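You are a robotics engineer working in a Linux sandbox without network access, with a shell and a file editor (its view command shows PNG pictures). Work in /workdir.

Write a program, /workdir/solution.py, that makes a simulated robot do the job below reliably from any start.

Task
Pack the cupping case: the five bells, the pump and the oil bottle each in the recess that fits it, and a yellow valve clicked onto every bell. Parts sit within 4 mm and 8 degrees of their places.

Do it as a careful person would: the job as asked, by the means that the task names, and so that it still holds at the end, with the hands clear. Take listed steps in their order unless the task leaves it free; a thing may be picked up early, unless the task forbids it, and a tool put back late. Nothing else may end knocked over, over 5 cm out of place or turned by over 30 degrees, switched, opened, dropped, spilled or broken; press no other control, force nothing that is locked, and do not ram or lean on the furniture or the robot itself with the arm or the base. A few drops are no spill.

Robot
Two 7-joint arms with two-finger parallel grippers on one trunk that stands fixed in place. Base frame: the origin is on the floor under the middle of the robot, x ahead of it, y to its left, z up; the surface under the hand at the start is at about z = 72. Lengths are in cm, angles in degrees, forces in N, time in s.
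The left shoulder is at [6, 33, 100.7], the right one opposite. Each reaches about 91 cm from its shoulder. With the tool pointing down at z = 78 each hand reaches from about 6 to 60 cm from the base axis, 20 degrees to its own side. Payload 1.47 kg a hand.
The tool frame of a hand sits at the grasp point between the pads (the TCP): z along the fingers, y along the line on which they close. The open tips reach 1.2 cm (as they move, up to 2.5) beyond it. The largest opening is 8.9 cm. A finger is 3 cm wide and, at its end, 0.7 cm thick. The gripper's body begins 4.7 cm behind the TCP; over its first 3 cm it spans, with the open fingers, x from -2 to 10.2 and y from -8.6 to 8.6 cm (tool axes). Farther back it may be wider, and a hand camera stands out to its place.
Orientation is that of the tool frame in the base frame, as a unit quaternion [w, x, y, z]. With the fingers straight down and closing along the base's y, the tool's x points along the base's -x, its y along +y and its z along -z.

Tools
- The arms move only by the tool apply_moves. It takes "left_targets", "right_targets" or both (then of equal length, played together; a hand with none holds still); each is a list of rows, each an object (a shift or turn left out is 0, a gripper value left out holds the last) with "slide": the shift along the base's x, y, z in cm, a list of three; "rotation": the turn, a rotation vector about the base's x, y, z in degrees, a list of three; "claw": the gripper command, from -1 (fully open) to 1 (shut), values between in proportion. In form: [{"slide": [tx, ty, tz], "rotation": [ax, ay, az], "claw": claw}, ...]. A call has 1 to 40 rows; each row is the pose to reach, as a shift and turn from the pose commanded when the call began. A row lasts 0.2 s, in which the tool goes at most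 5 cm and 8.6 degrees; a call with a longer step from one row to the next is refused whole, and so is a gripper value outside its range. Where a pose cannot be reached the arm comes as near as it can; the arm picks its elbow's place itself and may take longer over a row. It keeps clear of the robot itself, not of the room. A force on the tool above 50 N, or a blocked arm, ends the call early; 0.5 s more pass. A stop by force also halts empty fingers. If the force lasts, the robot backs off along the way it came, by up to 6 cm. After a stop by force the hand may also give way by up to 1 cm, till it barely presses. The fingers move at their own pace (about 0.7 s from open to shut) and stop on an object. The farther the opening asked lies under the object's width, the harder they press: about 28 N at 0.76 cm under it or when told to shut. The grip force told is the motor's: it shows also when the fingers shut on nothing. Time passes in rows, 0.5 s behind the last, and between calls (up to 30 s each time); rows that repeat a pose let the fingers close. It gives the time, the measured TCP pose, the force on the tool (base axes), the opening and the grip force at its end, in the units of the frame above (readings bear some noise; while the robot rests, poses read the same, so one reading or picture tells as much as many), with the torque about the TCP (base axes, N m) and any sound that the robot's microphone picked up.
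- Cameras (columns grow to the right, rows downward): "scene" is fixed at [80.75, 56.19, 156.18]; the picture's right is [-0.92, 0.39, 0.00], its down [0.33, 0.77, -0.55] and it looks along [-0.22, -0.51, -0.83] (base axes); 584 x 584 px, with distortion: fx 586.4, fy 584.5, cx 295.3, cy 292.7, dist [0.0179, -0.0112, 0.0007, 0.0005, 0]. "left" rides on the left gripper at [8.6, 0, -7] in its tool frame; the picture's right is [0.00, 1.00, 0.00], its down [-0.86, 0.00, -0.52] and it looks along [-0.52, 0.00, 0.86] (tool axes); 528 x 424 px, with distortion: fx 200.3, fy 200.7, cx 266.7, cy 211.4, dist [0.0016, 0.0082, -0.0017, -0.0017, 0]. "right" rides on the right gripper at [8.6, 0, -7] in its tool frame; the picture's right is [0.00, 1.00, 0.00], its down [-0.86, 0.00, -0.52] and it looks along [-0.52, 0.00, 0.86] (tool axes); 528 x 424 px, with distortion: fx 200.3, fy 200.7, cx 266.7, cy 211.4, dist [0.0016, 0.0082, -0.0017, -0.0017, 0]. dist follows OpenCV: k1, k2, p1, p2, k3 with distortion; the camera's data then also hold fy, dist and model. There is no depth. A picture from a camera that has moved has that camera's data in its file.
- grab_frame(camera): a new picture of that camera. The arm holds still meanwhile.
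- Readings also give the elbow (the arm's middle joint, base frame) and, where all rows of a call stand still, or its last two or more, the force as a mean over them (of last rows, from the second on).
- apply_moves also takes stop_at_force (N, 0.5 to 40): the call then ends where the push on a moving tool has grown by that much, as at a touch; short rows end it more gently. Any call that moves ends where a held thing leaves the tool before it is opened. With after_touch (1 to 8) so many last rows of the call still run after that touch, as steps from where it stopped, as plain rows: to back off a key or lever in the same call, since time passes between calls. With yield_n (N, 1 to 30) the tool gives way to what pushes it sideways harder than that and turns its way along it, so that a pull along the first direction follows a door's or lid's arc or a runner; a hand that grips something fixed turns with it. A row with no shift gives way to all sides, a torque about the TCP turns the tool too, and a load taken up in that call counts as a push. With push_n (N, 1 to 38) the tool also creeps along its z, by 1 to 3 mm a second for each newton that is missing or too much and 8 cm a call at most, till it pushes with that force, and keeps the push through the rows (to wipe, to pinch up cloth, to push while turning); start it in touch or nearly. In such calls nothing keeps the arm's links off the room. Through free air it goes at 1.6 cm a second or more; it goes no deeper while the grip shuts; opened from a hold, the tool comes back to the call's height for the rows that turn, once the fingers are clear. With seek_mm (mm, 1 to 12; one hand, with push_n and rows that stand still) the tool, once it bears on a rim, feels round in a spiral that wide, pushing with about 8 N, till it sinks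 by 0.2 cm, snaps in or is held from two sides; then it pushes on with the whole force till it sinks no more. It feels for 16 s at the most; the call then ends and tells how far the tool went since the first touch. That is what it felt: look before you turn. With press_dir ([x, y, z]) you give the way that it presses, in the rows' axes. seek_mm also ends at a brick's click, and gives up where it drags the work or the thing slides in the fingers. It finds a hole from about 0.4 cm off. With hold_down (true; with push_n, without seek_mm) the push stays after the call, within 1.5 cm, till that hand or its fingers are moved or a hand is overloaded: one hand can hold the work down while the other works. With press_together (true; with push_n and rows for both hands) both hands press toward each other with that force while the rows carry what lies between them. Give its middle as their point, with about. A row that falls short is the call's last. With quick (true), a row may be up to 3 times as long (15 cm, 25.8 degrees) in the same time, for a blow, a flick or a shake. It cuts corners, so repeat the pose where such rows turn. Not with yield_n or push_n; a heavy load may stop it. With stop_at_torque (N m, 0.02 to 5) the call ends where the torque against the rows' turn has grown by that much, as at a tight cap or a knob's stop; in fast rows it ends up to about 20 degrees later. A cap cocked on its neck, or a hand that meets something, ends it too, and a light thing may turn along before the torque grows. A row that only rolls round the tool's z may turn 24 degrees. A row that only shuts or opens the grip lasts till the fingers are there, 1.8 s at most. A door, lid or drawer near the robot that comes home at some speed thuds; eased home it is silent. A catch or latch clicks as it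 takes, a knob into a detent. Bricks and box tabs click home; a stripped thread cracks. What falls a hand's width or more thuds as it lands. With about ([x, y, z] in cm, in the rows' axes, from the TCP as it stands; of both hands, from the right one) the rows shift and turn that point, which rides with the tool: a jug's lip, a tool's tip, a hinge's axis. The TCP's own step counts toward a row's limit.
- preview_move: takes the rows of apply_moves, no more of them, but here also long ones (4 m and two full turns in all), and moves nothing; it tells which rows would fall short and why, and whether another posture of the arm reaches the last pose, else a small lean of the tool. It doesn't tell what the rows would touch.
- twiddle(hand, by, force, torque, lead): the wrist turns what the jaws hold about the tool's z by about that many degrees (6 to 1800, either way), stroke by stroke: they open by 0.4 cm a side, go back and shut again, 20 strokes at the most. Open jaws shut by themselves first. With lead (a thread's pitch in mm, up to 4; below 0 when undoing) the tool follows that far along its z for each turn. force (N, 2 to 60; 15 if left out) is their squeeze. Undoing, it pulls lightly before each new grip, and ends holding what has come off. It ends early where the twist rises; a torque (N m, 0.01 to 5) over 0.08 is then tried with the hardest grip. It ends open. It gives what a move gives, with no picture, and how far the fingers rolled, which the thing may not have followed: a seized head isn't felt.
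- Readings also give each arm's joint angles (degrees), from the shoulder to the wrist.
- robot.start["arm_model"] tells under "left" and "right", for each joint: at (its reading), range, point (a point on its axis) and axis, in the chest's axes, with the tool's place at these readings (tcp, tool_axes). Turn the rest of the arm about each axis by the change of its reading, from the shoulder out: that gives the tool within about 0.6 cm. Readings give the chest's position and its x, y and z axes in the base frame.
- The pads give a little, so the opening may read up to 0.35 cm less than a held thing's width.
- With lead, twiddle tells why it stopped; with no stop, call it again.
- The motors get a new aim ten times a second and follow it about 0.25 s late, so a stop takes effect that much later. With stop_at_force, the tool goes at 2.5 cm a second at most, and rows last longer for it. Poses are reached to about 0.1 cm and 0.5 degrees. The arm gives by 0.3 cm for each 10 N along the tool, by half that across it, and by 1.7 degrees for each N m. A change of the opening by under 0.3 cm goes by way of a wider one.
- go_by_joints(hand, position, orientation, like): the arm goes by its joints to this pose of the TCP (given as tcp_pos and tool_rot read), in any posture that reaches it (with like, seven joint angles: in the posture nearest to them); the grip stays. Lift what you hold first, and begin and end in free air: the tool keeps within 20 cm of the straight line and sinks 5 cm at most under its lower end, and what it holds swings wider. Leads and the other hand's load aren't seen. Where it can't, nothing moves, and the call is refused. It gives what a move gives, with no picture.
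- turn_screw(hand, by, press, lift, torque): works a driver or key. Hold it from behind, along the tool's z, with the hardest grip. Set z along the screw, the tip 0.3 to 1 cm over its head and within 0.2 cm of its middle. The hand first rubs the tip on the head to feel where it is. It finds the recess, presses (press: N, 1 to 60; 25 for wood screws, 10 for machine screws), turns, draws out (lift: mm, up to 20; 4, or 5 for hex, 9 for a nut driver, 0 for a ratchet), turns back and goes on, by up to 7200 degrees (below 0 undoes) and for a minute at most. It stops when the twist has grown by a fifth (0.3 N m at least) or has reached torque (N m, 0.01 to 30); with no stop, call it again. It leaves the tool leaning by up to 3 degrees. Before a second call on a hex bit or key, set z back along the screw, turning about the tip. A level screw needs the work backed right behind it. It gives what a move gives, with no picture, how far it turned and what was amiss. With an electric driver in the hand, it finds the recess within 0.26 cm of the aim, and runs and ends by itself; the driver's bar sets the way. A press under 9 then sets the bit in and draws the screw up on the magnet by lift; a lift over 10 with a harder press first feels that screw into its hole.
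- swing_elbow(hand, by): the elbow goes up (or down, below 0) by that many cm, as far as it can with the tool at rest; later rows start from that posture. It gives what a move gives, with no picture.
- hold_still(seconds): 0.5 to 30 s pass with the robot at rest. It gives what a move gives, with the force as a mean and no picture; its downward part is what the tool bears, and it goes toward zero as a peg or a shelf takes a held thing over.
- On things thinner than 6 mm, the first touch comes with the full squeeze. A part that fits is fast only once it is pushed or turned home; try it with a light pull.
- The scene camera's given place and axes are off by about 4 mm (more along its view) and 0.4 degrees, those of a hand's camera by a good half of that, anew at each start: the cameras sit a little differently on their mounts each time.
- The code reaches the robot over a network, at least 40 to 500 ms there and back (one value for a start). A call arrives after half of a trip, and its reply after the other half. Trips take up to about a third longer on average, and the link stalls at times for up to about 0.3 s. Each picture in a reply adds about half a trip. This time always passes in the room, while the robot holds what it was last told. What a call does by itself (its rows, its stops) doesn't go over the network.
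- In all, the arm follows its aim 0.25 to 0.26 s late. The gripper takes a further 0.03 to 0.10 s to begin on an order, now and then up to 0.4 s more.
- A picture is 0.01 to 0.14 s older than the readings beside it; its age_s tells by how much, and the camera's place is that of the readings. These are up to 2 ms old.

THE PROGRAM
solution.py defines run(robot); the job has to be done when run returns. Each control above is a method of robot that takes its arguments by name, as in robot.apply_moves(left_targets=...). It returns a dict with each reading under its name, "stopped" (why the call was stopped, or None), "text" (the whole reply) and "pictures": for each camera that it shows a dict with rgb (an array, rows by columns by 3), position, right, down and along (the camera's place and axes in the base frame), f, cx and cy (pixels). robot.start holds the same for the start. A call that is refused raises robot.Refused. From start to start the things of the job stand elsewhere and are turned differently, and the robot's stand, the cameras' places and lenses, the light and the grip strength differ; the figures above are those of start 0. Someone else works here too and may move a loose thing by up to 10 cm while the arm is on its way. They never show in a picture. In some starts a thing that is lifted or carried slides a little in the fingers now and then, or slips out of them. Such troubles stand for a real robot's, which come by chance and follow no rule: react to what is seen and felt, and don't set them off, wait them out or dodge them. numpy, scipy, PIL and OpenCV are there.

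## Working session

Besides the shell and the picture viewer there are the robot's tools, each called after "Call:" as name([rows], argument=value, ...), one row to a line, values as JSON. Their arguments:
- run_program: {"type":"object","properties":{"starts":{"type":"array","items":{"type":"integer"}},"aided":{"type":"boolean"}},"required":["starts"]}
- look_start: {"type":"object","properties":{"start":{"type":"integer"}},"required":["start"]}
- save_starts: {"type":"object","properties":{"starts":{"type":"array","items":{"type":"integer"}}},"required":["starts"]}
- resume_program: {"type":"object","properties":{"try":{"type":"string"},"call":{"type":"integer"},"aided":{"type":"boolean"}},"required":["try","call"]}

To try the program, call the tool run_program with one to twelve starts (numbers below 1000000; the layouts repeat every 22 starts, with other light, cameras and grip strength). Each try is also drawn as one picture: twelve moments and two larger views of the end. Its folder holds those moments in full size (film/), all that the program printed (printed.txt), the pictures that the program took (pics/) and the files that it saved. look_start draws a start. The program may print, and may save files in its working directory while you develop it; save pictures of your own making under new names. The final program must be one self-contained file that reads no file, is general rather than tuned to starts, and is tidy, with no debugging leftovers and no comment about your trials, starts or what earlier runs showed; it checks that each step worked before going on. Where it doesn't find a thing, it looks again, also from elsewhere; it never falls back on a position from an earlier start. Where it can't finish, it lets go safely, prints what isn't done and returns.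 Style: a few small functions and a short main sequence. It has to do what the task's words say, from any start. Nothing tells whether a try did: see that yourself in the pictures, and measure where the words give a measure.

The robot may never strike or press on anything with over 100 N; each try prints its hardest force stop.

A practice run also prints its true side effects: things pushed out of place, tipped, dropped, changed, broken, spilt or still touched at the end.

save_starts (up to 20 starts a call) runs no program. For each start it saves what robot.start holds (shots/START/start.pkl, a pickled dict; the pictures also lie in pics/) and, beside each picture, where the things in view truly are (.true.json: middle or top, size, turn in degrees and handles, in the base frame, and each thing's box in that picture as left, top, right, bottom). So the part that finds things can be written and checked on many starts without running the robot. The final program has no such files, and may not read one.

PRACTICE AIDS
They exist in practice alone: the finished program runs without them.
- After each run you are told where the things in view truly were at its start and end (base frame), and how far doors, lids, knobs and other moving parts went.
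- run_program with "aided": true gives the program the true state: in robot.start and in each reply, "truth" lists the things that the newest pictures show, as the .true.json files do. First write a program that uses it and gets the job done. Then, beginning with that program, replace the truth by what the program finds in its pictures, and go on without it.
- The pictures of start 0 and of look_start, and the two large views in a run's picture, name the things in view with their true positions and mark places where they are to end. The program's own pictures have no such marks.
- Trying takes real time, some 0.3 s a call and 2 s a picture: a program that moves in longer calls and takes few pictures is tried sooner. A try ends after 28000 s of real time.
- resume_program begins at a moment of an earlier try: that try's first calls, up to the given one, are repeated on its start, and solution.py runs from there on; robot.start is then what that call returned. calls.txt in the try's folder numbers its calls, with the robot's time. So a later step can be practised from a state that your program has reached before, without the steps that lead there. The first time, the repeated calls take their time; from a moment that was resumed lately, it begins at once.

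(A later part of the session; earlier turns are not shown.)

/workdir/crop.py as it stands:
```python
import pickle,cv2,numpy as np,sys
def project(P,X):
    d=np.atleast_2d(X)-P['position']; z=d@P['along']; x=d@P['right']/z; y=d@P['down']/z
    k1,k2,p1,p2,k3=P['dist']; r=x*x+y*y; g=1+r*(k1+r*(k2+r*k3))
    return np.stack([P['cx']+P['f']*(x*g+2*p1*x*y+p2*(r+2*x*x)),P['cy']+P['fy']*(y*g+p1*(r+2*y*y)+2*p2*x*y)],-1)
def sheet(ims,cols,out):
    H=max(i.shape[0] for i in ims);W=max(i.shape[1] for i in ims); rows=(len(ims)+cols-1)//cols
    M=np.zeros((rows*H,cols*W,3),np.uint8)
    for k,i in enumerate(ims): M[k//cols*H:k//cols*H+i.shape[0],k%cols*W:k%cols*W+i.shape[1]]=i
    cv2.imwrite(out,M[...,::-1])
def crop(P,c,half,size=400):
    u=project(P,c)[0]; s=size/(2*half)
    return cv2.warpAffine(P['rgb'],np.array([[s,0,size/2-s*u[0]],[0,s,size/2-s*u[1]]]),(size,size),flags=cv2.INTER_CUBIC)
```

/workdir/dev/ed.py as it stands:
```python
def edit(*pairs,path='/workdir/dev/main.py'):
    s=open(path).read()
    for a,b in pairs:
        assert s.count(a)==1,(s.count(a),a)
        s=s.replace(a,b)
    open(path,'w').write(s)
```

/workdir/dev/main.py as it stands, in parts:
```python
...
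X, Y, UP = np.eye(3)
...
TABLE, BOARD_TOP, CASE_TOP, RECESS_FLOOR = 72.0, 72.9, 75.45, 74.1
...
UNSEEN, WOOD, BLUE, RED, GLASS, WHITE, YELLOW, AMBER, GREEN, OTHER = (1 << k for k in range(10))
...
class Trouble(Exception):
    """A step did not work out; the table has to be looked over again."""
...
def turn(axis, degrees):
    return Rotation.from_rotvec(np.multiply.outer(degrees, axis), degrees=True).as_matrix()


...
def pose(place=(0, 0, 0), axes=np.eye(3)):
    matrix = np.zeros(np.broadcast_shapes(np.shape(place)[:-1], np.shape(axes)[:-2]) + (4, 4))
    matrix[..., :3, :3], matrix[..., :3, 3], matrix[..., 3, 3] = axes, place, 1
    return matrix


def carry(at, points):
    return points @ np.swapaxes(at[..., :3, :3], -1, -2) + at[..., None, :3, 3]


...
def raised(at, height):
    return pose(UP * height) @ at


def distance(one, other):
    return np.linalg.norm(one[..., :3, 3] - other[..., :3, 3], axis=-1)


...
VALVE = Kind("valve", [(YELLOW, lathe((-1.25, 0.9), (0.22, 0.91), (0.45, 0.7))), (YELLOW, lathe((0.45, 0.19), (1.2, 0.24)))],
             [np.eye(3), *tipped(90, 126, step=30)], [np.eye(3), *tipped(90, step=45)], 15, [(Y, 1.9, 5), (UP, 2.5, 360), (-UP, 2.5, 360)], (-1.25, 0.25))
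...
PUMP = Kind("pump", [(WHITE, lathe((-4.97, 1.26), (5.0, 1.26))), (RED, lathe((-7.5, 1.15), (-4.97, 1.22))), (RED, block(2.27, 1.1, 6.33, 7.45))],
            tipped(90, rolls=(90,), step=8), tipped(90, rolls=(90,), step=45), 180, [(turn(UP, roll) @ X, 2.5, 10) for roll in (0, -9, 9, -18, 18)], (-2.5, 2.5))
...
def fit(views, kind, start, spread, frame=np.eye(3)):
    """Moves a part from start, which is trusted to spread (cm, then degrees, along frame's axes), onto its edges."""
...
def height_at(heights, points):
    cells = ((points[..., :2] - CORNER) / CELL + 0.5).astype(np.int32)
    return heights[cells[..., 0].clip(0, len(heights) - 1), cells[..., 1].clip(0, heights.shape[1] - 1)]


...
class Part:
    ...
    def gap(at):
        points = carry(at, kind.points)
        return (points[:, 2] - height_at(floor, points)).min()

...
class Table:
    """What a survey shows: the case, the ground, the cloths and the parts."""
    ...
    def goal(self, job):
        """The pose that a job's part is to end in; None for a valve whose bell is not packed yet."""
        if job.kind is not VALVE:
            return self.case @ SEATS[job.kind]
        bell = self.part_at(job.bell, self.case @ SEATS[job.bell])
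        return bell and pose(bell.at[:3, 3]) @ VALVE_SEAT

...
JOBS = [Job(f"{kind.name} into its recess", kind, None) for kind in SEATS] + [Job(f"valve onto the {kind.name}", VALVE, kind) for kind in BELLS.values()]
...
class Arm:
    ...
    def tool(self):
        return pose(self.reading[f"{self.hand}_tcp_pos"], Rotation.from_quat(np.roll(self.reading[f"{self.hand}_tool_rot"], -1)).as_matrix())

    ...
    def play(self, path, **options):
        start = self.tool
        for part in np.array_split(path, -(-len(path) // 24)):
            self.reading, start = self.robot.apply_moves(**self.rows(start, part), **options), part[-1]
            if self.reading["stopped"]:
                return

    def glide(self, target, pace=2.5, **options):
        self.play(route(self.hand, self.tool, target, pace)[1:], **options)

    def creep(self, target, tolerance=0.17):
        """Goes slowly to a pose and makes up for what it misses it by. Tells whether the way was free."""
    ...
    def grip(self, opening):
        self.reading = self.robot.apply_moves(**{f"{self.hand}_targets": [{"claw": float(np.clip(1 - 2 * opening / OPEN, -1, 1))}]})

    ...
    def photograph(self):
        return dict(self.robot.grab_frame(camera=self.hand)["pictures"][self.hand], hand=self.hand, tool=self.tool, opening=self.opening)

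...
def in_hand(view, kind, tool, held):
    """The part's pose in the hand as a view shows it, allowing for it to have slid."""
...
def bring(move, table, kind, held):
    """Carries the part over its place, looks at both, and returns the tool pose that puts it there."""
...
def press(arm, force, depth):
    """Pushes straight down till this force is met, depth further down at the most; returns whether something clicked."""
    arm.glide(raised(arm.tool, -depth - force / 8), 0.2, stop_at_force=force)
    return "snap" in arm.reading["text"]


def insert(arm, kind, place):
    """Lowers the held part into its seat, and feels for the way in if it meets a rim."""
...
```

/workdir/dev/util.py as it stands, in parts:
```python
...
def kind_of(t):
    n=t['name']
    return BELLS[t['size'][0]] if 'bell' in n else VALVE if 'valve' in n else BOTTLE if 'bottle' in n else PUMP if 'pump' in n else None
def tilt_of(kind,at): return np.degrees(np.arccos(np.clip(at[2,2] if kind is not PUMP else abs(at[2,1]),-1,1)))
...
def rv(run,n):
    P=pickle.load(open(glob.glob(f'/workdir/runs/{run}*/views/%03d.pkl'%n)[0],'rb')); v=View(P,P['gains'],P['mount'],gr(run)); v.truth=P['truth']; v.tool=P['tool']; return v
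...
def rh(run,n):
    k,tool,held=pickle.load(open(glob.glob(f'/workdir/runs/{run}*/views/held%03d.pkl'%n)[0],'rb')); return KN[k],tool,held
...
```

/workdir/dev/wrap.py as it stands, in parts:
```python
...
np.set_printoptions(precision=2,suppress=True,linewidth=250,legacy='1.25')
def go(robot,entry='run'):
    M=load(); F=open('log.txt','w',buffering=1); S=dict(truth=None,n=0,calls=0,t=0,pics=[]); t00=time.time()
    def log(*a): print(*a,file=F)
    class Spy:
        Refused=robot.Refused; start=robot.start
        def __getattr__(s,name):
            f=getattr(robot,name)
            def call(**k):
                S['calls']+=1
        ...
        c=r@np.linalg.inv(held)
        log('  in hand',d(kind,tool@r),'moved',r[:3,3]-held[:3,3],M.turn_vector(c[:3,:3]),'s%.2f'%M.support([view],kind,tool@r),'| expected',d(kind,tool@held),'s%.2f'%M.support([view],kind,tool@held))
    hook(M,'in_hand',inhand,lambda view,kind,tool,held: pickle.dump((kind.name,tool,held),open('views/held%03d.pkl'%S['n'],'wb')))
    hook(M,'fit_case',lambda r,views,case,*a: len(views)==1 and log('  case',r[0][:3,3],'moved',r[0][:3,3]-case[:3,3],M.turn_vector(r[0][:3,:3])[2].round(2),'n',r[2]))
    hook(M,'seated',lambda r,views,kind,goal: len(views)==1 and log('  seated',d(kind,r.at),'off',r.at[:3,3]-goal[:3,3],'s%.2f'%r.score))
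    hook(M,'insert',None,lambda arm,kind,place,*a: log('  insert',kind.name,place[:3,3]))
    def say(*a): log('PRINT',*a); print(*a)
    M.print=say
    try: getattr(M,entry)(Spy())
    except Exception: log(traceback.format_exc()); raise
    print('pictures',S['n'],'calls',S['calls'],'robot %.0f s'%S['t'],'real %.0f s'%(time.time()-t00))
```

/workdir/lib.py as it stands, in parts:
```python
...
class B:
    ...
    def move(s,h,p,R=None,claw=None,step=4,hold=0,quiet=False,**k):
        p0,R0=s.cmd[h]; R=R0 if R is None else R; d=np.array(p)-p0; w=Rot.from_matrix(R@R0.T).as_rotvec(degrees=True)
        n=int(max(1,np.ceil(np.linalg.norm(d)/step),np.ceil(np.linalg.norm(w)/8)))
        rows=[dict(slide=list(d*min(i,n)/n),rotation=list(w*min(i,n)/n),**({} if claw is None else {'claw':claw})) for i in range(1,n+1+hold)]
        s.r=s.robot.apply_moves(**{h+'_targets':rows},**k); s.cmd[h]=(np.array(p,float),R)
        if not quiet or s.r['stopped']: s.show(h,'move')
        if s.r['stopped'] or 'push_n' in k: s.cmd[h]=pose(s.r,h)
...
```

View /workdir/v/m1.png

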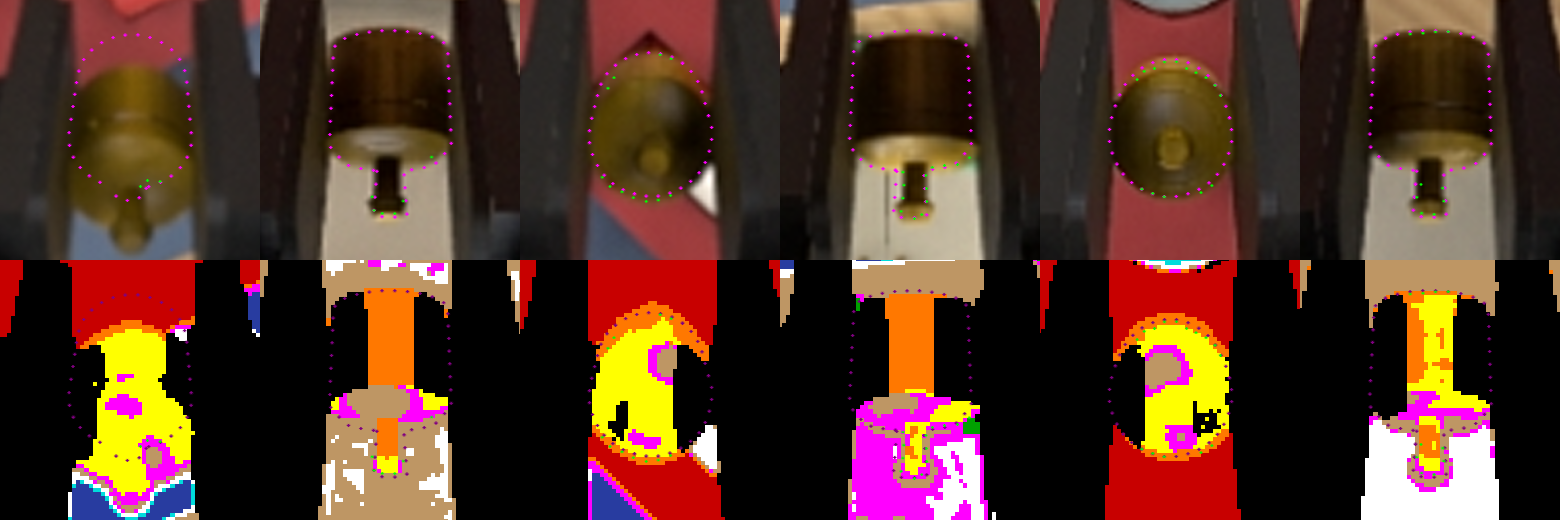

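```bash
cd /workdir; F='s/{.stop_at_force.: \([0-9]*\)}/sf\1/; s/| expected.*//; s/\[ *-\?[0-9]* \+-\?[0-9]* \+-\?[0-9]* \+-\?[0-9]* \+-\?[0-9]* \+-\?[0-9]* \+-\?[0-9]*\]//'; grep -B14 -A18 "picture 92" runs/012_start11/log.txt | sed "$F" | cut -c1-210
```

```text
    picture 90
  seated valve [63.61 10.04 80.7 ] t0 ERR [-0.09  0.04  0.1 ] true t0 y-143.0 off [ 0.02 -0.12 -0.  ] s0.68
      #464 925s l ap 16 [-24.3   29.96  11.75]  -> [39.95 40.01 99.89] F [-0.6, 0.6, -0.5] w 8.84 0.1   
PLAN valve [48.41  7.51 74.21] t6  left w 1.9 [ 48.5   6.9 75.8] ti   4 ro  0 tw -43 re 40 -> [ 64.8   3.0 82.4] ti  10 ro  0 tw  -2 re 54 valve onto the 3.0 cm bell
      #466 930s l ap 15 [  8.5  -33.1  -17.76]  -> [48.46  6.83 82.1 ] F [-0.3, 0.4, 0.1] w 8.84 0.1   
    picture 91
  seen valve [48.44  7.58 74.23] t6 ERR [-0.06 -0.02  0.13] true t0 y114.0 s0.70
      #469 934s l ap 1 0.32432432432432434  -> [48.43  6.87 82.13] F [-0.4, -0.2, 0.7] w 3.03 0.0   
      #470 936s l ap 10 [ 0.07  0.12 -3.45] sf5 -> [48.55  7.04 78.76] F [-0.2, 0.0, 0.2] w 3.03 0.0   
      #471 939s l ap 9 [-0.   -0.04 -2.91] sf5 -> [48.48  7.04 75.82] F [1.0, 1.0, 1.0] w 3.03 0.1   
      #472 940s l ap 1 0.8423423423423424  -> [48.48  7.04 75.81] F [0.5, -0.8, -0.7] w 1.88 24.9   
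      #473 942s l ap 6 [0. 0. 3.]  -> [48.55  7.05 78.8 ] F [0.2, -0.1, -0.2] w 1.88 24.9   
      #474 943s l ap 4 [0.   0.   4.81]  -> [48.54  6.95 83.7 ] F [0.3, 0.6, 0.1] w 1.88 24.9   
      #475 946s l ap 10 [13.61 -2.46  4.66]  -> [62.25  4.49 88.38] F [0.0, -0.5, 0.2] w 1.83 24.9   
    picture 92
  case [66.62  0.14 75.45] moved [-0.   -0.04  0.  ] -0.39 n 198
  seated 3.0 cm bell [64.42  3.25 77.3 ] t0 ERR [-0.08 -0.05  0.  ] true t0 y-127.0 off [-0.02  0.12  0.  ] s0.79
  in hand valve [61.89  4.7  87.42] t5 ERR [ 0.09 -0.    0.02] true t6 y168.0 moved [ 0.07  0.   -0.66] [-0.03 -5.27 -0.01] s0.50 
      #477 948s l ap 4 [ 2.46 -1.41 -3.69]  -> [64.74  3.15 84.67] F [-0.1, -0.8, 0.1] w 1.83 24.7   
  insert valve [64.71  3.08 81.69]
      #478 949s l ap 6 [-0.03 -0.07 -1.68] sf5 -> [64.6   3.05 83.  ] F [-0.2, -0.1, -0.3] w 1.83 25.2   
      #479 950s l ap 3 [ 0.08  0.02 -0.01] sf5 -> [64.71  3.13 82.96] F [0.4, -0.8, -0.1] w 1.83 24.9   
      #480 952s l ap 4 [-0.   -0.05 -0.47] sf5 -> [64.69  3.03 82.48] F [-0.5, 0.0, 0.6] w 1.83 25.2   
      #481 953s l ap 8 [ 0.    0.   -1.16] sf3 -> [64.69  2.99 82.25] F [-0.8, -0.1, -0.2] w 1.83 25.1  STOP stopped in row 5 (left hand): the force on the tool changed by as much 
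      #482 956s l ap 15 [ 0.    0.   -2.43] sf15 -> [64.79  2.94 81.69] F [-0.4, -0.2, 0.7] w 1.83 24.8  STOP stopped in row 12 (left hand): the force on the tool changed by as muc ['heard: snap']
      #483 958s l ap 1 0.34009009009009006  -> [64.72  2.97 81.7 ] F [-0.4, 0.0, 0.0] w 2.93 0.1   
      #484 959s l ap 6 [0.01 0.01 6.  ]  -> [64.66  2.99 87.82] F [0.4, 0.9, -0.1] w 2.93 0.1   
      #485 960s l ap 1 -1.0  -> [64.66  2.99 87.81] F [0.3, 0.1, 0.6] w 8.88 0.0   
    picture 93
  seated valve [64.42  3.17 80.7 ] t0 ERR [-0.08  0.07  0.  ] true t10 y169.0 off [ 0.   -0.07  0.  ] s0.71
      #487 965s l ap 18 [-24.66  37.01  12.19]  -> [39.96 40.07 99.84] F [0.2, -0.5, -0.6] w 8.88 0.0   
      #488 967s l ap 7 [  5.02 -10.15  -5.99]  -> [44.86 29.87 93.86] F [-0.3, 0.3, -0.2] w 8.88 0.0   
    picture 94
```

```bash
cd /workdir; cat > dev/fin.py <<'E'
import sys,glob,re
for f in sorted(glob.glob(f'/workdir/runs/{sys.argv[1]}*/log.txt')):
    t=open(f).read(); last=t[t.rindex('SURVEY'):]
    r=re.findall(r'^\s+(\S+).* t(\d+) ERR.*true t(\d+)',last,re.M)
    print(f.split('/')[3],'valve est/true',[(int(a),int(b)) for k,a,b in r if k=='valve'],'other true max',max(int(b) for k,a,b in r if k not in('valve',)), 'seated',re.findall(r'seated valve.*true t(\d+)',t),'held',re.findall(r'in hand valve[^|]*? t(\d+) ERR[^|]*true t(\d+)',t))
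E
python dev/fin.py '01[012]' | sed "s/'//g"
```

```text
010_start0 valve est/true [(0, 0), (0, 0), (0, 0), (0, 0), (0, 0)] other true max 0 seated [1, 1, 1, 0, 0] held [(0, 1), (0, 1), (0, 0), (1, 1), (1, 0)]
010_start1 valve est/true [(0, 1), (0, 0), (0, 0), (0, 1), (0, 1)] other true max 0 seated [90, 1, 0, 1, 0, 1] held [(0, 2), (1, 0), (0, 1), (0, 1), (1, 0)]
010_start3 valve est/true [(0, 0), (0, 0), (0, 0), (2, 1), (4, 3)] other true max 0 seated [1, 0, 1, 3, 1] held [(0, 0), (1, 0), (1, 1), (93, 90), (0, 5), (89, 90), (1, 2)]
010_start4 valve est/true [(0, 0), (0, 0), (1, 0), (0, 0), (0, 0)] other true max 0 seated [0, 1, 0, 1, 0] held [(1, 0), (0, 0), (0, 0), (0, 10), (93, 91), (0, 2)]
011_start12 valve est/true [(0, 0), (0, 1), (0, 0), (0, 1), (0, 1)] other true max 0 seated [1, 1, 1, 1, 1] held [(0, 0), (0, 0), (0, 1), (1, 1), (90, 84), (0, 1)]
011_start15 valve est/true [(0, 0), (0, 0), (0, 1), (0, 1), (0, 0)] other true max 0 seated [1, 1, 1, 1, 0] held [(1, 1), (0, 0), (0, 0), (0, 1), (1, 9)]
011_start17 valve est/true [(0, 0), (0, 0), (1, 0), (0, 1), (0, 0)] other true max 0 seated [1, 1, 1, 0, 1] held [(0, 2), (0, 1), (1, 2), (0, 0), (0, 0)]
011_start18 valve est/true [(0, 1), (0, 1), (0, 0), (0, 0), (90, 90)] other true max 0 seated [1, 1, 0, 0] held [(0, 0), (1, 1), (0, 1), (90, 90), (1, 1)]
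011_start19 valve est/true [(0, 0), (0, 0), (0, 0), (0, 0), (0, 0)] other true max 0 seated [0, 1, 1, 0, 0] held [(1, 2), (1, 1), (0, 0), (1, 1), (0, 1)]
011_start2 valve est/true [(0, 1), (0, 0), (0, 0), (0, 1), (0, 1)] other true max 0 seated [1, 1, 1, 0, 1] held [(0, 0), (0, 1), (0, 1), (0, 1), (1, 9)]
011_start5 valve est/true [(0, 0), (0, 0), (0, 0), (0, 1), (0, 0)] other true max 0 seated [0, 1, 1, 1, 0, 1] held [(0, 0), (0, 1), (1, 1), (0, 1), (0, 11)]
011_start6 valve est/true [(0, 0), (0, 0), (0, 1), (0, 1), (0, 0)] other true max 0 seated [1, 1, 1, 1, 1] held [(1, 0), (0, 0), (0, 2), (1, 1), (89, 86), (0, 0)]
012_start10 valve est/true [(0, 0), (0, 0), (0, 2), (0, 0), (0, 0)] other true max 0 seated [1, 1, 1, 0, 2] held [(0, 0), (1, 0), (0, 0), (1, 0), (1, 1), (0, 11)]
012_start11 valve est/true [(0, 0), (0, 0), (0, 0), (0, 0), (1, 10)] other true max 0 seated [1, 1, 1, 0, 10] held [(1, 1), (1, 1), (0, 1), (1, 0), (0, 1), (5, 6)]
012_start13 valve est/true [(0, 1), (0, 1), (0, 0), (0, 1), (2, 1)] other true max 0 seated [1, 1, 1, 1, 1] held [(1, 1), (1, 0), (0, 1), (0, 0), (1, 10)]
012_start14 valve est/true [(0, 0), (0, 0), (0, 0), (0, 1), (0, 0)] other true max 0 seated [0, 1, 1, 1, 0] held [(0, 1), (0, 0), (0, 0), (1, 1), (0, 1), (1, 1)]
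012_start16 valve est/true [(0, 0), (0, 0), (0, 0), (0, 1), (0, 0)] other true max 0 seated [0, 1, 0, 0, 1] held [(0, 0), (1, 5), (0, 1), (0, 4), (1, 1)]
012_start18 valve est/true [(0, 0), (0, 1), (0, 0), (0, 0), (1, 3)] other true max 0 seated [1, 0, 1, 0, 3] held [(90, 90), (0, 0), (0, 1), (0, 1), (1, 1), (90, 87), (1, 3)]
012_start20 valve est/true [(0, 0), (0, 0), (0, 0), (0, 0), (0, 0)] other true max 0 seated [1, 1, 1, 0, 0] held [(0, 1), (0, 1), (0, 9), (0, 4), (0, 2)]
012_start21 valve est/true [(0, 0), (0, 0), (0, 1), (0, 0), (0, 0)] other true max 0 seated [0, 1, 0, 1, 1] held [(1, 0), (0, 0), (1, 1), (0, 0), (1, 1), (0, 6)]
012_start7 valve est/true [(0, 0), (0, 0), (0, 1), (0, 0), (0, 0)] other true max 0 seated [1, 0, 0, 0, 1] held [(0, 1), (0, 1), (0, 0), (0, 0), (0, 0)]
012_start8 valve est/true [(0, 0), (0, 0), (0, 0), (0, 0), (0, 0)] other true max 0 seated [0, 1, 0, 0, 0] held [(0, 0), (0, 1), (0, 2), (0, 0), (0, 0)]
```

```bash
cd /workdir; cat > dev/t2.py <<'E'
import sys,glob,re
for f in sorted(glob.glob(f'/workdir/runs/01[012]*/log.txt')):
    L=open(f).read().split('\n')
    for i,l in enumerate(L):
        m=re.match(r'  in hand valve[^|]*? t(\d+) ERR[^|]*true t(\d+)',l)
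        if m and 4<int(m[2])<20:
            s=[x for x in L[:i] if x.startswith('  seen')][-1]; p=[x for x in L[:i] if x.startswith('PLAN')][-1]; pic=[x for x in L[:i] if 'picture' in x][-2:]
            print(f.split('/')[3],[q.split()[1] for q in pic],m[1],m[2],'|',s[13:],'|',re.sub(r'\[[^]]*\]','',p[30:])[:75])
E
python dev/t2.py; grep "PLAN valve" runs/012_start11/log.txt | cut -c1-60; grep -h "seen valve" runs/01[012]*/log.txt | sed 's/.*\] t\([0-9]*\) ERR.*true t\([0-9]*\).*/\1 \2/' | sort -n | uniq -c | tr '\n' ';'
```

```text
010_start3 ['48', '49'] 0 5 | [42.17  0.17 72.92] t95 ERR [-0.03 -0.03  0.02] true t90 y-179.0 s0.73 |  t95  left w 1.9  ti  64 ro  0 tw -48 re 33 ->  ti -29 ro  0 tw  79 re 58 v
010_start4 ['61', '62'] 0 10 | [54.34  4.2  74.29] t10 ERR [ 0.04 -0.1   0.19] true t0 y-179.0 s0.66 |  t10  left w 1.9  ti   0 ro -3 tw  16 re 48 ->  ti  10 ro  0 tw  -5 re 51 v
011_start15 ['60', '61'] 1 9 | [ 42.98 -17.33  73.38] t9 ERR [-0.02  0.07  0.18] true t0 y106.0 s0.68 | 33] t9  right w 1.9  ti  10 ro  1 tw   9 re 28 ->  ti  19 ro  0 tw  -5 re 5
011_start2 ['47', '48'] 1 9 | [ 69.86 -13.26  74.28] t9 ERR [-0.04  0.04  0.18] true t0 y-54.0 s0.69 | 17] t9  right w 1.9  ti  11 ro  3 tw  57 re 55 ->  ti  19 ro  0 tw  -5 re 5
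011_start5 ['47', '48'] 0 11 | [ 55.66 -11.8   74.14] t10 ERR [0.06 0.1  0.04] true t0 y12.0 s0.69 | 14] t9  right w 1.9  ti  11 ro  2 tw  22 re 41 ->  ti  19 ro  0 tw  -5 re 5
012_start10 ['53', '54'] 0 11 | [ 52.82 -22.42  74.15] t11 ERR [ 0.02 -0.02  0.05] true t0 y131.0 s0.52 | 13] t10  right w 1.9  ti   5 ro -1 tw  75 re 40 ->  ti  15 ro  0 tw  -5 re 
012_start11 ['91', '92'] 5 6 | [48.44  7.58 74.23] t6 ERR [-0.06 -0.02  0.13] true t0 y114.0 s0.70 |  t6  left w 1.9  ti   4 ro  0 tw -43 re 40 ->  ti  10 ro  0 tw  -2 re 54 va
012_start13 ['62', '63'] 1 10 | [ 51.73 -16.09  74.28] t9 ERR [0.03 0.21 0.18] true t0 y21.0 s0.65 | 1 ] t9  right w 1.9  ti  15 ro  0 tw  40 re 36 ->  ti  24 ro  0 tw  24 re 5
012_start16 ['38', '39'] 1 5 | [41.42 -8.93 73.25] t0 ERR [-0.08  0.07  0.05] true t0 y-17.0 s0.59 |  t0  left w 1.9  ti  14 ro  0 tw   5 re 41 ->  ti  15 ro  0 tw  -7 re 58 va
012_start20 ['42', '43'] 0 9 | [53.97 -1.27 74.27] t9 ERR [0.07 0.03 0.17] true t0 y49.0 s0.69 |  t9  left w 1.9  ti   6 ro  2 tw  51 re 48 ->  ti  15 ro  0 tw  -4 re 59 va
012_start21 ['54', '55'] 0 6 | [ 65.02 -19.44  73.34] t6 ERR [-0.08 -0.14  0.14] true t0 y-129.0 s0.37 | 54] t6  right w 1.9  ti  19 ro  0 tw-104 re 55 ->  ti  24 ro  0 tw   6 re 5
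PLAN valve [ 85.37 -14.36  73.25] t0  right w 1.9 [ 84.8 -14
PLAN valve [38.69 -3.46 73.25] t0  left w 1.9 [ 38.8  -3.6 7
PLAN valve [37.09 16.56 73.25] t0  right w 1.9 [ 37.1  16.5 
PLAN valve [38.47  6.58 73.25] t0  right w 1.9 [ 38.4   6.6 
PLAN valve [ 46.9  -20.26  74.15] t0  right w 1.9 [ 46.9 -20
PLAN valve [43.5  19.06 73.25] t0  left w 1.9 [ 44.1  19.1 7
PLAN valve [48.41  7.51 74.21] t6  left w 1.9 [ 48.5   6.9 7
     97 0 0;      2 1 0;      1 4 0;      2 6 0;      5 9 0;      2 10 0;      1 11 0;      7 90 86;     16 90 90;      2 95 90;      9 126 126;      2 126 90;
```

```bash
cd /workdir; sed -n '480,484p' runs/012_start11/calls.txt | cut -c1-200; cat > solution.py <<'E'
import sys; sys.path.insert(0,'/workdir/dev')
import numpy as np
from main import *
def run(robot):
    arm=Arm(robot,'left')
    def tell(w):
        T=robot.grab_frame(camera='left')['truth']
        print(w,arm.tool[:3,3].round(2),arm.reading['left_ft_force'],arm.reading['left_moment'],'snap' in arm.reading['text'],[(t['name'][:9],t['centre'],t['tilt']) for t in T if 'centre' in t and abs(t['centre'][0]-64.5)<1 and abs(t['centre'][1]-3.1)<1])
    tell('start')
    arm.grip(2.9); tell('open')
    arm.grip(0.7); tell('shut')
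    press(arm,25,0.3); tell('25')
    arm.grip(2.9); tell('open')
    arm.grip(0.7); tell('shut')
    press(arm,35,0.3); tell('35')
    arm.grip(2.9); tell('open')
    arm.grip(0.7)
    t=arm.tool; piv=np.array([64.5,3.1,80.2])
    arm.glide(pose(piv)@pose(axes=turn(t[:3,1],-10))@pose(-piv)@t,0.3); tell('turned')
    press(arm,20,0.3); tell('20')
    arm.grip(2.9); tell('open')
E
```

```text
480 951.9 s apply_moves
481 953.4 s apply_moves
482 956.5 s apply_moves
483 957.5 s apply_moves
484 959.3 s apply_moves
```

Call:
resume_program(try="012_start11", call=482, aided=true)

```text
start 11: the program ran to its end; ended at 980 s after 23 calls; force stops 0; side effects: cupping case is still touched; cupping glass4 is still touched; picture: runs/013_start11/film.png
truly, at the start (base frame, cm): largest cupping bell middle [74.7, -20.6, 76.1], turned 84.0 degrees; large cupping bell middle [84.1, 33.1, 75.2], turned -130.0 degrees; medium cupping bell middle [67.8, 24.4, 76.1], turned 25.0 degrees; small cupping bell middle [50.0, -1.0, 76.1], turned -47.0 degrees; smallest cupping bell middle [90.4, -19.1, 75.2], turned -149.0 degrees; cupping pump middle [50.7, 23.1, 74.1], turned 91.0 degrees; mugwort oil bottle middle [60.6, 31.5, 75.2], turned 9.0 degrees; cupping valve middle [47.0, -20.2, 74.1], turned 32.0 degrees; cupping valve middle [38.8, -3.5, 73.2], turned 9.0 degrees; cupping valve middle [48.5, 7.6, 74.1], turned 114.0 degrees; cupping valve middle [37.1, 16.6, 73.2], turned -124.0 degrees; cupping valve middle [85.4, -14.3, 73.2], turned 22.0 degrees; cupping work board middle [63.5, 1.0, 72.4], turned -90.0 degrees; cupping case middle [67.5, 1.0, 74.2], turned -90.0 degrees; yellow t-shirt middle [59.6, 45.4, 75.0]
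truly, at the end (base frame, cm): largest cupping bell middle [70.4, 10.4, 77.3], turned 96.0 degrees; large cupping bell middle [71.3, 1.0, 77.3], turned -163.0 degrees; medium cupping bell middle [71.8, -8.0, 77.3], turned 0.0 degrees; small cupping bell middle [63.0, 11.2, 77.3], turned -28.0 degrees; smallest cupping bell middle [64.0, 4.5, 77.4], turned 170.0 degrees; cupping pump middle [49.5, 23.1, 74.1], turned 97.0 degrees; mugwort oil bottle middle [64.5, -9.7, 78.7], turned -90.0 degrees; cupping valve middle [66.4, -12.3, 76.4], turned 69.0 degrees; cupping valve middle [38.8, -3.5, 73.2], turned 9.0 degrees; cupping valve middle [48.5, 7.6, 74.1], turned 114.0 degrees; cupping valve middle [63.7, 7.7, 76.4], turned -128.0 degrees; cupping valve middle [38.5, 6.6, 73.2], turned 52.0 degrees; cupping case middle [66.5, 1.3, 74.2], turned -88.0 degrees; cupping work board middle [63.5, 1.0, 72.4], turned -90.0 degrees; green t-shirt middle [58.9, -41.0, 74.6]; spare pegs drawer middle [97.7, 4.6, 102.4], slid to 0.0 (shut 0.0, open 9.0)
truly, parts that move: spare pegs drawer slides from 0 (shut) to 90 (open) mm: 0 at the start, 0 to 0 on the way, 0 at the end; rubber bands drawer slides from 0 (shut) to 90 (open) mm: 0 at the start, 0 to 0 on the way, 0 at the end; odds and ends drawer slides from 0 (shut) to 90 (open) mm: 0 at the start, 0 to 0 on the way, 0 at the end; flat batteries drawer slides from 0 (shut) to 90 (open) mm: 0 at the start, 0 to 0 on the way, 0 at the end
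start [64.97  2.9  80.94] [-1.0, 1.4, 1.9] [0.03, 0.06, 0.02] False []
open [64.98  2.93 80.7 ] [-0.4, 0.0, 0.2] [0.01, -0.01, -0.01] False []
shut [65.16  2.94 81.04] [2.1, 0.8, 3.6] [0.05, -0.03, 0.0] False []
25 [65.37  3.01 80.86] [-1.3, 1.4, 2.4] [0.05, 0.07, 0.02] False []
open [65.38  2.99 80.74] [-0.7, -0.3, 0.1] [0.0, -0.02, 0.0] False []
shut [65.42  3.03 80.81] [0.4, 0.5, 1.3] [0.02, -0.01, -0.01] False []
35 [65.77  2.52 78.28] [-8.0, 0.8, 28.1] [0.0, 0.49, -0.13] False []
open [65.7   2.49 78.32] [0.3, 0.8, 1.9] [-0.02, 0.01, 0.0] False []
turned [66.02  2.3  78.17] [8.4, -7.3, 21.1] [-0.21, 0.07, 0.05] False []
20 [65.98  2.18 78.14] [-1.6, 1.5, 3.9] [0.06, 0.1, 0.02] False []
open [65.95  2.17 78.15] [0.7, 0.4, -0.6] [0.01, 0.01, -0.06] False []
```

```bash
cd /workdir; cat > solution.py <<'E'
import sys; sys.path.insert(0,'/workdir/dev')
import wrap
def run(robot): wrap.go(robot)
E
ls runs | tail -3; cmp dev/main.py runs/012_start11/main_used.py && echo "main.py as in run 012"; grep -n -A14 "^def interpretations" dev/main.py; grep -n -A13 "^def in_hand" dev/main.py; grep -n -A18 "^def insert" dev/main.py
```

```text
012_start7
012_start8
013_start11
main.py as in run 012
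493:def interpretations(views, kind, start, floor):
494-    """A part fitted freely from start, and one fitted as resting on the floor in the way that start does."""
495-    def gap(at):
496-        points = carry(at, kind.points)
497-        return (points[:, 2] - height_at(floor, points)).min()
498-
499-    free = fit(views, kind, start, [1, 1, 1, 15, 15, 15])
500-    resting = pose(free[:3, 3], start[:3, :3])
501-    resting = fit(views, kind, raised(resting, -gap(resting)), [1, 1, 0.02, 0.3, 0.3, 20])
502-    return [Part(kind, free, views, 0.07 + 0.5 * max(0, -gap(free) - 0.15)), Part(kind, resting, views, 0.14 * (kind is PUMP))]
503-
504-
505-def seated(views, kind, goal):
506-    """A part fitted close to its goal; a bell may have its valve on."""
507-    spread = [0.2, 0.2, 0.3 if kind is VALVE and len(views) > 1 else 0.03, 1, 1, 2]
897:def in_hand(view, kind, tool, held):
898-    """The part's pose in the hand as a view shows it, allowing for it to have slid."""
899-    across = unit(np.cross(tool[:3, 1], UP))
900-    frame = np.c_[across, tool[:3, 1], np.cross(across, tool[:3, 1])]
901-    firm = Part(kind, fit([view], kind, tool @ held, [0.1, 0.03, 0.1, 1, 1.5, 1], frame), [view])
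902-    slid = [fit([view], kind, raised(tool @ held, -drop), [0.12, 0.03, 0.6, 1, 12, 1], frame) for drop in (0, 0.6, 1.2)]
903-    best = max([firm] + [Part(kind, at, [view], 0.2 if kind is VALVE else 0.08) for at in slid], key=lambda part: part.score)
904-    if best.score < 0.22:
905-        raise Trouble(f"the {kind.name} does not lie in the hand as it should")
906-    return np.linalg.inv(tool) @ best.at
907-
908-
909-def bring(move, table, kind, held):
910-    """Carries the part over its place, looks at both, and returns the tool pose that puts it there."""
931:def insert(arm, kind, place):
932-    """Lowers the held part into its seat, and feels for the way in if it meets a rim."""
933-    def height():
934-        return arm.tool[2, 3] - place[2, 3]
935-
936-    entry, force = (1.0, 15) if kind is VALVE else (CASE_TOP - RECESS_FLOOR, 4)
937-    if arm.creep(raised(place, entry + 0.3), 0.09):
938-        arm.creep(raised(place, entry - 0.2), 0.12)
939-    clicked = press(arm, 3, height())
940-    if height() > entry - 0.3:
941-        arm.play(np.array([arm.tool] * 3), push_n=8, seek_mm=5, press_dir=[0, 0, -1])
942-        clicked |= "snap" in arm.reading["text"]
943-    if height() > entry - 0.3:
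944-        raise Trouble(f"the {kind.name} does not go in")
945-    if kind is VALVE and not (clicked or press(arm, force, height()) or press(arm, 25, height())):
946-        raise Trouble("the valve did not click")
947-
948-
949-def level_pump(arms, table):
```

```bash
cd /workdir/dev; cat > /tmp/e.py <<'E'
from ed import edit
edit(
('''        return (points[:, 2] - height_at(floor, points)).min()

    free = fit(''','''        return (points[:, 2] - height_at(floor, points)).min()

    def doubt(at):
        """A valve's outline tells little of a lean, and on level ground it cannot keep one."""
        level = np.ptp(height_at(floor, carry(at, kind.points))) == 0
        return 0.2 * (kind is VALVE and level and abs(lean(kind.rests) - lean(at)).min() > 3)

    free = fit('''),
('''    return [Part(kind, free, views, 0.07 + 0.5 * max(0, -gap(free) - 0.15)), Part(kind, resting, views, 0.14 * (kind is PUMP))]
''','''    sunk = max(0, -gap(free) - 0.15)
    return [Part(kind, free, views, 0.07 + 0.5 * sunk + doubt(free)), Part(kind, resting, views, 0.14 * (kind is PUMP) + doubt(resting))]
'''),
('''def unit(vectors):''','''def lean(at):
    return np.degrees(np.arccos(at[..., 2, 2].clip(-1, 1)))


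def unit(vectors):'''),
('''    firm = Part(kind, fit([view], kind, tool @ held, [0.1, 0.03, 0.1, 1, 1.5, 1], frame), [view])
    slid = [fit([view], kind, raised(tool @ held, -drop), [0.12, 0.03, 0.6, 1, 12, 1], frame) for drop in (0, 0.6, 1.2)]
    best = max([firm] + [Part(kind, at, [view], 0.2 if kind is VALVE else 0.08) for at in slid], key=lambda part: part.score)
    if best.score < 0.22:
''','''    shapes, swing, handicap = ([VALVE, SHADED_VALVE], 1.5, 0.2) if kind is VALVE else ([kind], 12, 0.08)
    fits = [Part(shape, fit([view], shape, tool @ held, [0.1, 0.03, 0.1, 1, 1.5, 1], frame), [view]) for shape in shapes]
    for ahead, up in ((0, 0), (0, -0.6), (0, -1.2), (0, 0.6), (0.6, 0), (-0.6, 0)):
        start = pose(ahead * across + up * UP) @ tool @ held
        slid = fit([view], kind, start, [0.4 if ahead else 0.12, 0.03, 0.12 if ahead else 0.6, 1, swing, 1], frame)
        fits.append(Part(kind, slid, [view], handicap + 0.1 * abs(ahead)))
    best = max(fits, key=lambda part: part.score)
    if best.score < 0.22:
'''),
('''DROPS = {PUMP''','''SHADED_VALVE = SimpleNamespace(pieces=[(YELLOW | AMBER, rings) for _, rings in VALVE.pieces])
DROPS = {PUMP'''),
('''    """Lowers the held part into its seat, and feels for the way in if it meets a rim."""
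    def height():
        return arm.tool[2, 3] - place[2, 3]

    entry, force = (1.0, 15) if kind is VALVE else (CASE_TOP - RECESS_FLOOR, 4)
    if arm.creep(raised(place, entry + 0.3), 0.09):
        arm.creep(raised(place, entry - 0.2), 0.12)
    clicked = press(arm, 3, height())
    if height() > entry - 0.3:
        arm.play(np.array([arm.tool] * 3), push_n=8, seek_mm=5, press_dir=[0, 0, -1])
        clicked |= "snap" in arm.reading["text"]
    if height() > entry - 0.3:
        raise Trouble(f"the {kind.name} does not go in")
    if kind is VALVE and not (clicked or press(arm, force, height()) or press(arm, 25, height())):
        raise Trouble("the valve did not click")
''','''    """Lowers the held part into its seat; if it meets a rim, it is lifted and tried a little to the side."""
    def height():
        return arm.tool[2, 3] - place[2, 3]

    entry = 1.0 if kind is VALVE else CASE_TOP - RECESS_FLOOR
    for shift in SEARCH:
        aim = pose(shift) @ place
        if arm.creep(raised(aim, entry + 0.3), 0.09):
            arm.creep(raised(aim, entry - 0.2), 0.12)
        clicked = press(arm, 3, height())
        if height() > 0.4 and kind not in (PUMP, VALVE):
            press(arm, 9, height())
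        if height() < (0.75 if kind is VALVE else 0.9):
            break
        arm.glide(raised(arm.tool, 0.5), 0.45)
    else:
        raise Trouble(f"the {kind.name} does not go in")
    if kind is VALVE and not (clicked or press(arm, 15, height()) or press(arm, 25, height())):
        raise Trouble("the valve did not click")
'''),
('''RANDOM = np''','''SEARCH = 0.2 * np.array([(x, y, 0) for x, y in ((0, 0), (0, 1), (0, -1), (1, 0), (-1, 0), (1, 1), (-1, -1), (1, -1), (-1, 1), (0, 2), (0, -2), (2, 0), (-2, 0))])
RANDOM = np'''),
)
E
PYTHONPATH=. python /tmp/e.py
cat > t8.py <<'E'
from util import *
err={}
for f in sorted(glob.glob('/workdir/runs/%s*/views/held*.pkl'%sys.argv[1])):
    run=f.split('/')[3]; n=int(f[-7:-4]); k,tool,held=rh(run,n); v=rv(run,n); at=tool@held
    c=[t for t in v.truth or [] if 'centre' in t and kind_of(t) is k]
    if not c: continue
    t=min(c,key=lambda t:np.linalg.norm(at[:3,3]-t['centre']))
    try: r=tool@in_hand(v,k,tool,held)
    except Trouble: print(run,n,k.name,'TROUBLE'); continue
    e=r[:3,3]-t['centre']; err.setdefault(k.name,[]).append(e)
    if np.hypot(*e[:2])>.2 or abs(e[2])>.25 or distance(r,at)>.25: print(run,n,k.name,at[:3,3]-t['centre'],'->',e,round(tilt_of(k,r)),t['tilt'])
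for k,e in err.items(): print(k,len(e),np.mean(e,0),np.std(e,0))
E
python t8.py '0[01][019]' > /tmp/a.txt & python t8.py '012' > /tmp/b.txt; wait; cat /tmp/a.txt /tmp/b.txt
python - <<'E'
import re,glob,numpy as np
H=[]
for f in glob.glob('/workdir/runs/01[12]*/log.txt'):
    L=open(f).read().split('\n')
    for i,l in enumerate(L):
        if l.startswith('  insert valve'):
            z=float(l.strip(' ]').split()[-1]); g=lambda x:float(re.search(r'-> \[([^]]*)\]',x)[1].split()[-1])-z
            a=[x for x in L[i:i+12] if "force': 3}" in x]; b=[x for x in L[i:i+12] if "snap" in x]
            H.append((g(a[0]),g(b[0]) if b else np.nan,'STOP' in a[0]))
H=np.array(H); print(len(H),np.percentile(H[:,0],[0,5,50,95,100]).round(2),np.nanpercentile(H[:,1],[0,5,50,95,100]).round(2),H[:,2].mean())
E
```

```text
009_start0 18 5.1 cm bell [0.17 0.   1.07] -> [0.02 0.02 0.21] 4 5
010_start1 37 4.4 cm bell [-0.05 -0.12  0.05] -> [-0.1  -0.18  0.03] 2 3
010_start1 49 oil bottle [-0.06 -0.09  0.34] -> [-0.06 -0.06 -0.05] 2 2
010_start4 69 valve [ 0.06 -0.21  0.1 ] -> [ 0.06 -0.19  0.03] 0 2
011_start5 15 5.8 cm bell [-0.02 -0.12  0.56] -> [-0.04 -0.09 -0.01] 2 1
5.8 cm bell 13 [-0.05 -0.05  0.03] [0.06 0.04 0.05]
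5.1 cm bell 13 [-0.04  0.01  0.06] [0.05 0.03 0.06]
4.4 cm bell 15 [-0.03 -0.01  0.01] [0.04 0.07 0.06]
3.7 cm bell 13 [-0.07 -0.01  0.02] [0.05 0.03 0.06]
3.0 cm bell 15 [-0.04 -0.04 -0.03] [0.05 0.04 0.06]
pump 14 [-0.02 -0.01 -0.  ] [0.02 0.07 0.05]
oil bottle 12 [-0.03 -0.02 -0.05] [0.08 0.04 0.05]
valve 65 [-0.03 -0.   -0.04] [0.07 0.06 0.06]
012_start11 92 valve [ 0.13 -0.03 -0.65] -> [ 0.1  -0.01  0.05] 0 6
012_start13 48 oil bottle [-0.05  0.09  1.03] -> [ 0.02  0.09 -0.13] 4 4
012_start18 67 valve [-0.14  0.19 -0.29] -> [-0.09  0.14 -0.27] 90 87
012_start8 15 5.8 cm bell [-0.17 -0.07 -0.06] -> [-0.19 -0.08  0.02] 0 1
4.4 cm bell 11 [-0.07  0.05  0.01] [0.05 0.03 0.05]
valve 57 [-0.06  0.01 -0.03] [0.07 0.06 0.07]
5.8 cm bell 11 [-0.09 -0.03  0.05] [0.05 0.07 0.06]
5.1 cm bell 10 [-0.06 -0.    0.04] [0.05 0.03 0.04]
3.7 cm bell 10 [-0.06 -0.    0.03] [0.06 0.04 0.08]
3.0 cm bell 11 [-0.07 -0.02 -0.01] [0.03 0.06 0.03]
pump 11 [ 0.    0.07 -0.05] [0.04 0.06 0.07]
oil bottle 11 [-0.07 -0.02 -0.03] [0.08 0.05 0.06]
89 [0.37 0.46 0.55 0.64 0.69] [-0.5  -0.32 -0.1   0.01  0.05] 1.0
```

```bash
cd /workdir; python - <<'E'
import sys; sys.path.insert(0,'dev')
from ed import edit
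edit(("def go(robot,entry='run'):","def go(robot,entry='run',patch=None):"),("    try: getattr(M,entry)(Spy())","    if patch: patch(M,log,S)\n    try: getattr(M,entry)(Spy())"),path='/workdir/dev/wrap.py')
E
cat > dev/exp_tilt.py <<'E'
import os,numpy as np
def patch(M,log,S):
    start=int(os.getcwd().split('start')[-1].split('/')[0]); way={8:'A',30:'B',7:'C',29:'D',14:'E',36:'F'}[start]
    M.JOBS[:]=[j for j in M.JOBS if j.kind not in (M.PUMP,M.BOTTLE)]; M.ROUNDS=1
    M.Table.stranded=lambda s:[]
    plain=M.insert; count=[0]
    def insert(arm,kind,place):
        if kind is not M.VALVE: return plain(arm,kind,place)
        seat=S['seat']; tilt=(12,-12,12,-12,12)[count[0]]; count[0]+=1; notes=[]
        def tell(w):
            arm.photograph(); t=min([t for t in S['truth'] if 'valve' in t['name']],key=lambda t:np.linalg.norm(t['centre']-seat))
            notes.append('%s t%s z%.1f%s'%(w,t['tilt'],t['centre'][2],'*'*('snap' in arm.reading['text'])))
        piv=seat-0.25*M.UP; place=M.pose(piv)@M.pose(axes=M.turn(place[:3,1],tilt))@M.pose(-piv)@place
        place=M.pose(M.turn(place[:3,1],tilt)@M.UP*[1,1,0]*1.0)@place
        height=lambda: arm.tool[2,3]-place[2,3]
        arm.creep(M.raised(place,1.4),.09); tell('above'); arm.creep(M.raised(place,.8),.12)
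        M.press(arm,3,height()); tell('h%.2f'%height())
        if way in 'BE':
            arm.grip(2.5); tell('loose'); arm.grip(.7); tell('regrip')
        if way=='F':
            arm.grip(1.65); tell('soft %.0fN'%arm.reading[arm.hand+'_finger_force'])
        M.press(arm,15,max(height(),.2)); tell('15')
        if way=='C': M.press(arm,28,.2); tell('28')
        arm.grip(2.9); tell('open')
        if way=='D':
            arm.grip(.7); M.press(arm,15,.1); tell('again'); arm.grip(2.9); tell('open')
        log('EXP',way,tilt,*notes,sep=' | ') if 0 else log('EXP',way,tilt,' | '.join(notes))
    M.insert=insert; bring=M.bring
    def b(move,table,kind,held):
        r=bring(move,table,kind,held)
        if move.job: S['seat']=table.goal(move.job)[:3,3]
        return r
    M.bring=b
E
cat > solution.py <<'E'
import sys; sys.path.insert(0,'/workdir/dev')
import wrap,exp_tilt
def run(robot): wrap.go(robot,patch=exp_tilt.patch)
E
```

```text
(no output)
```

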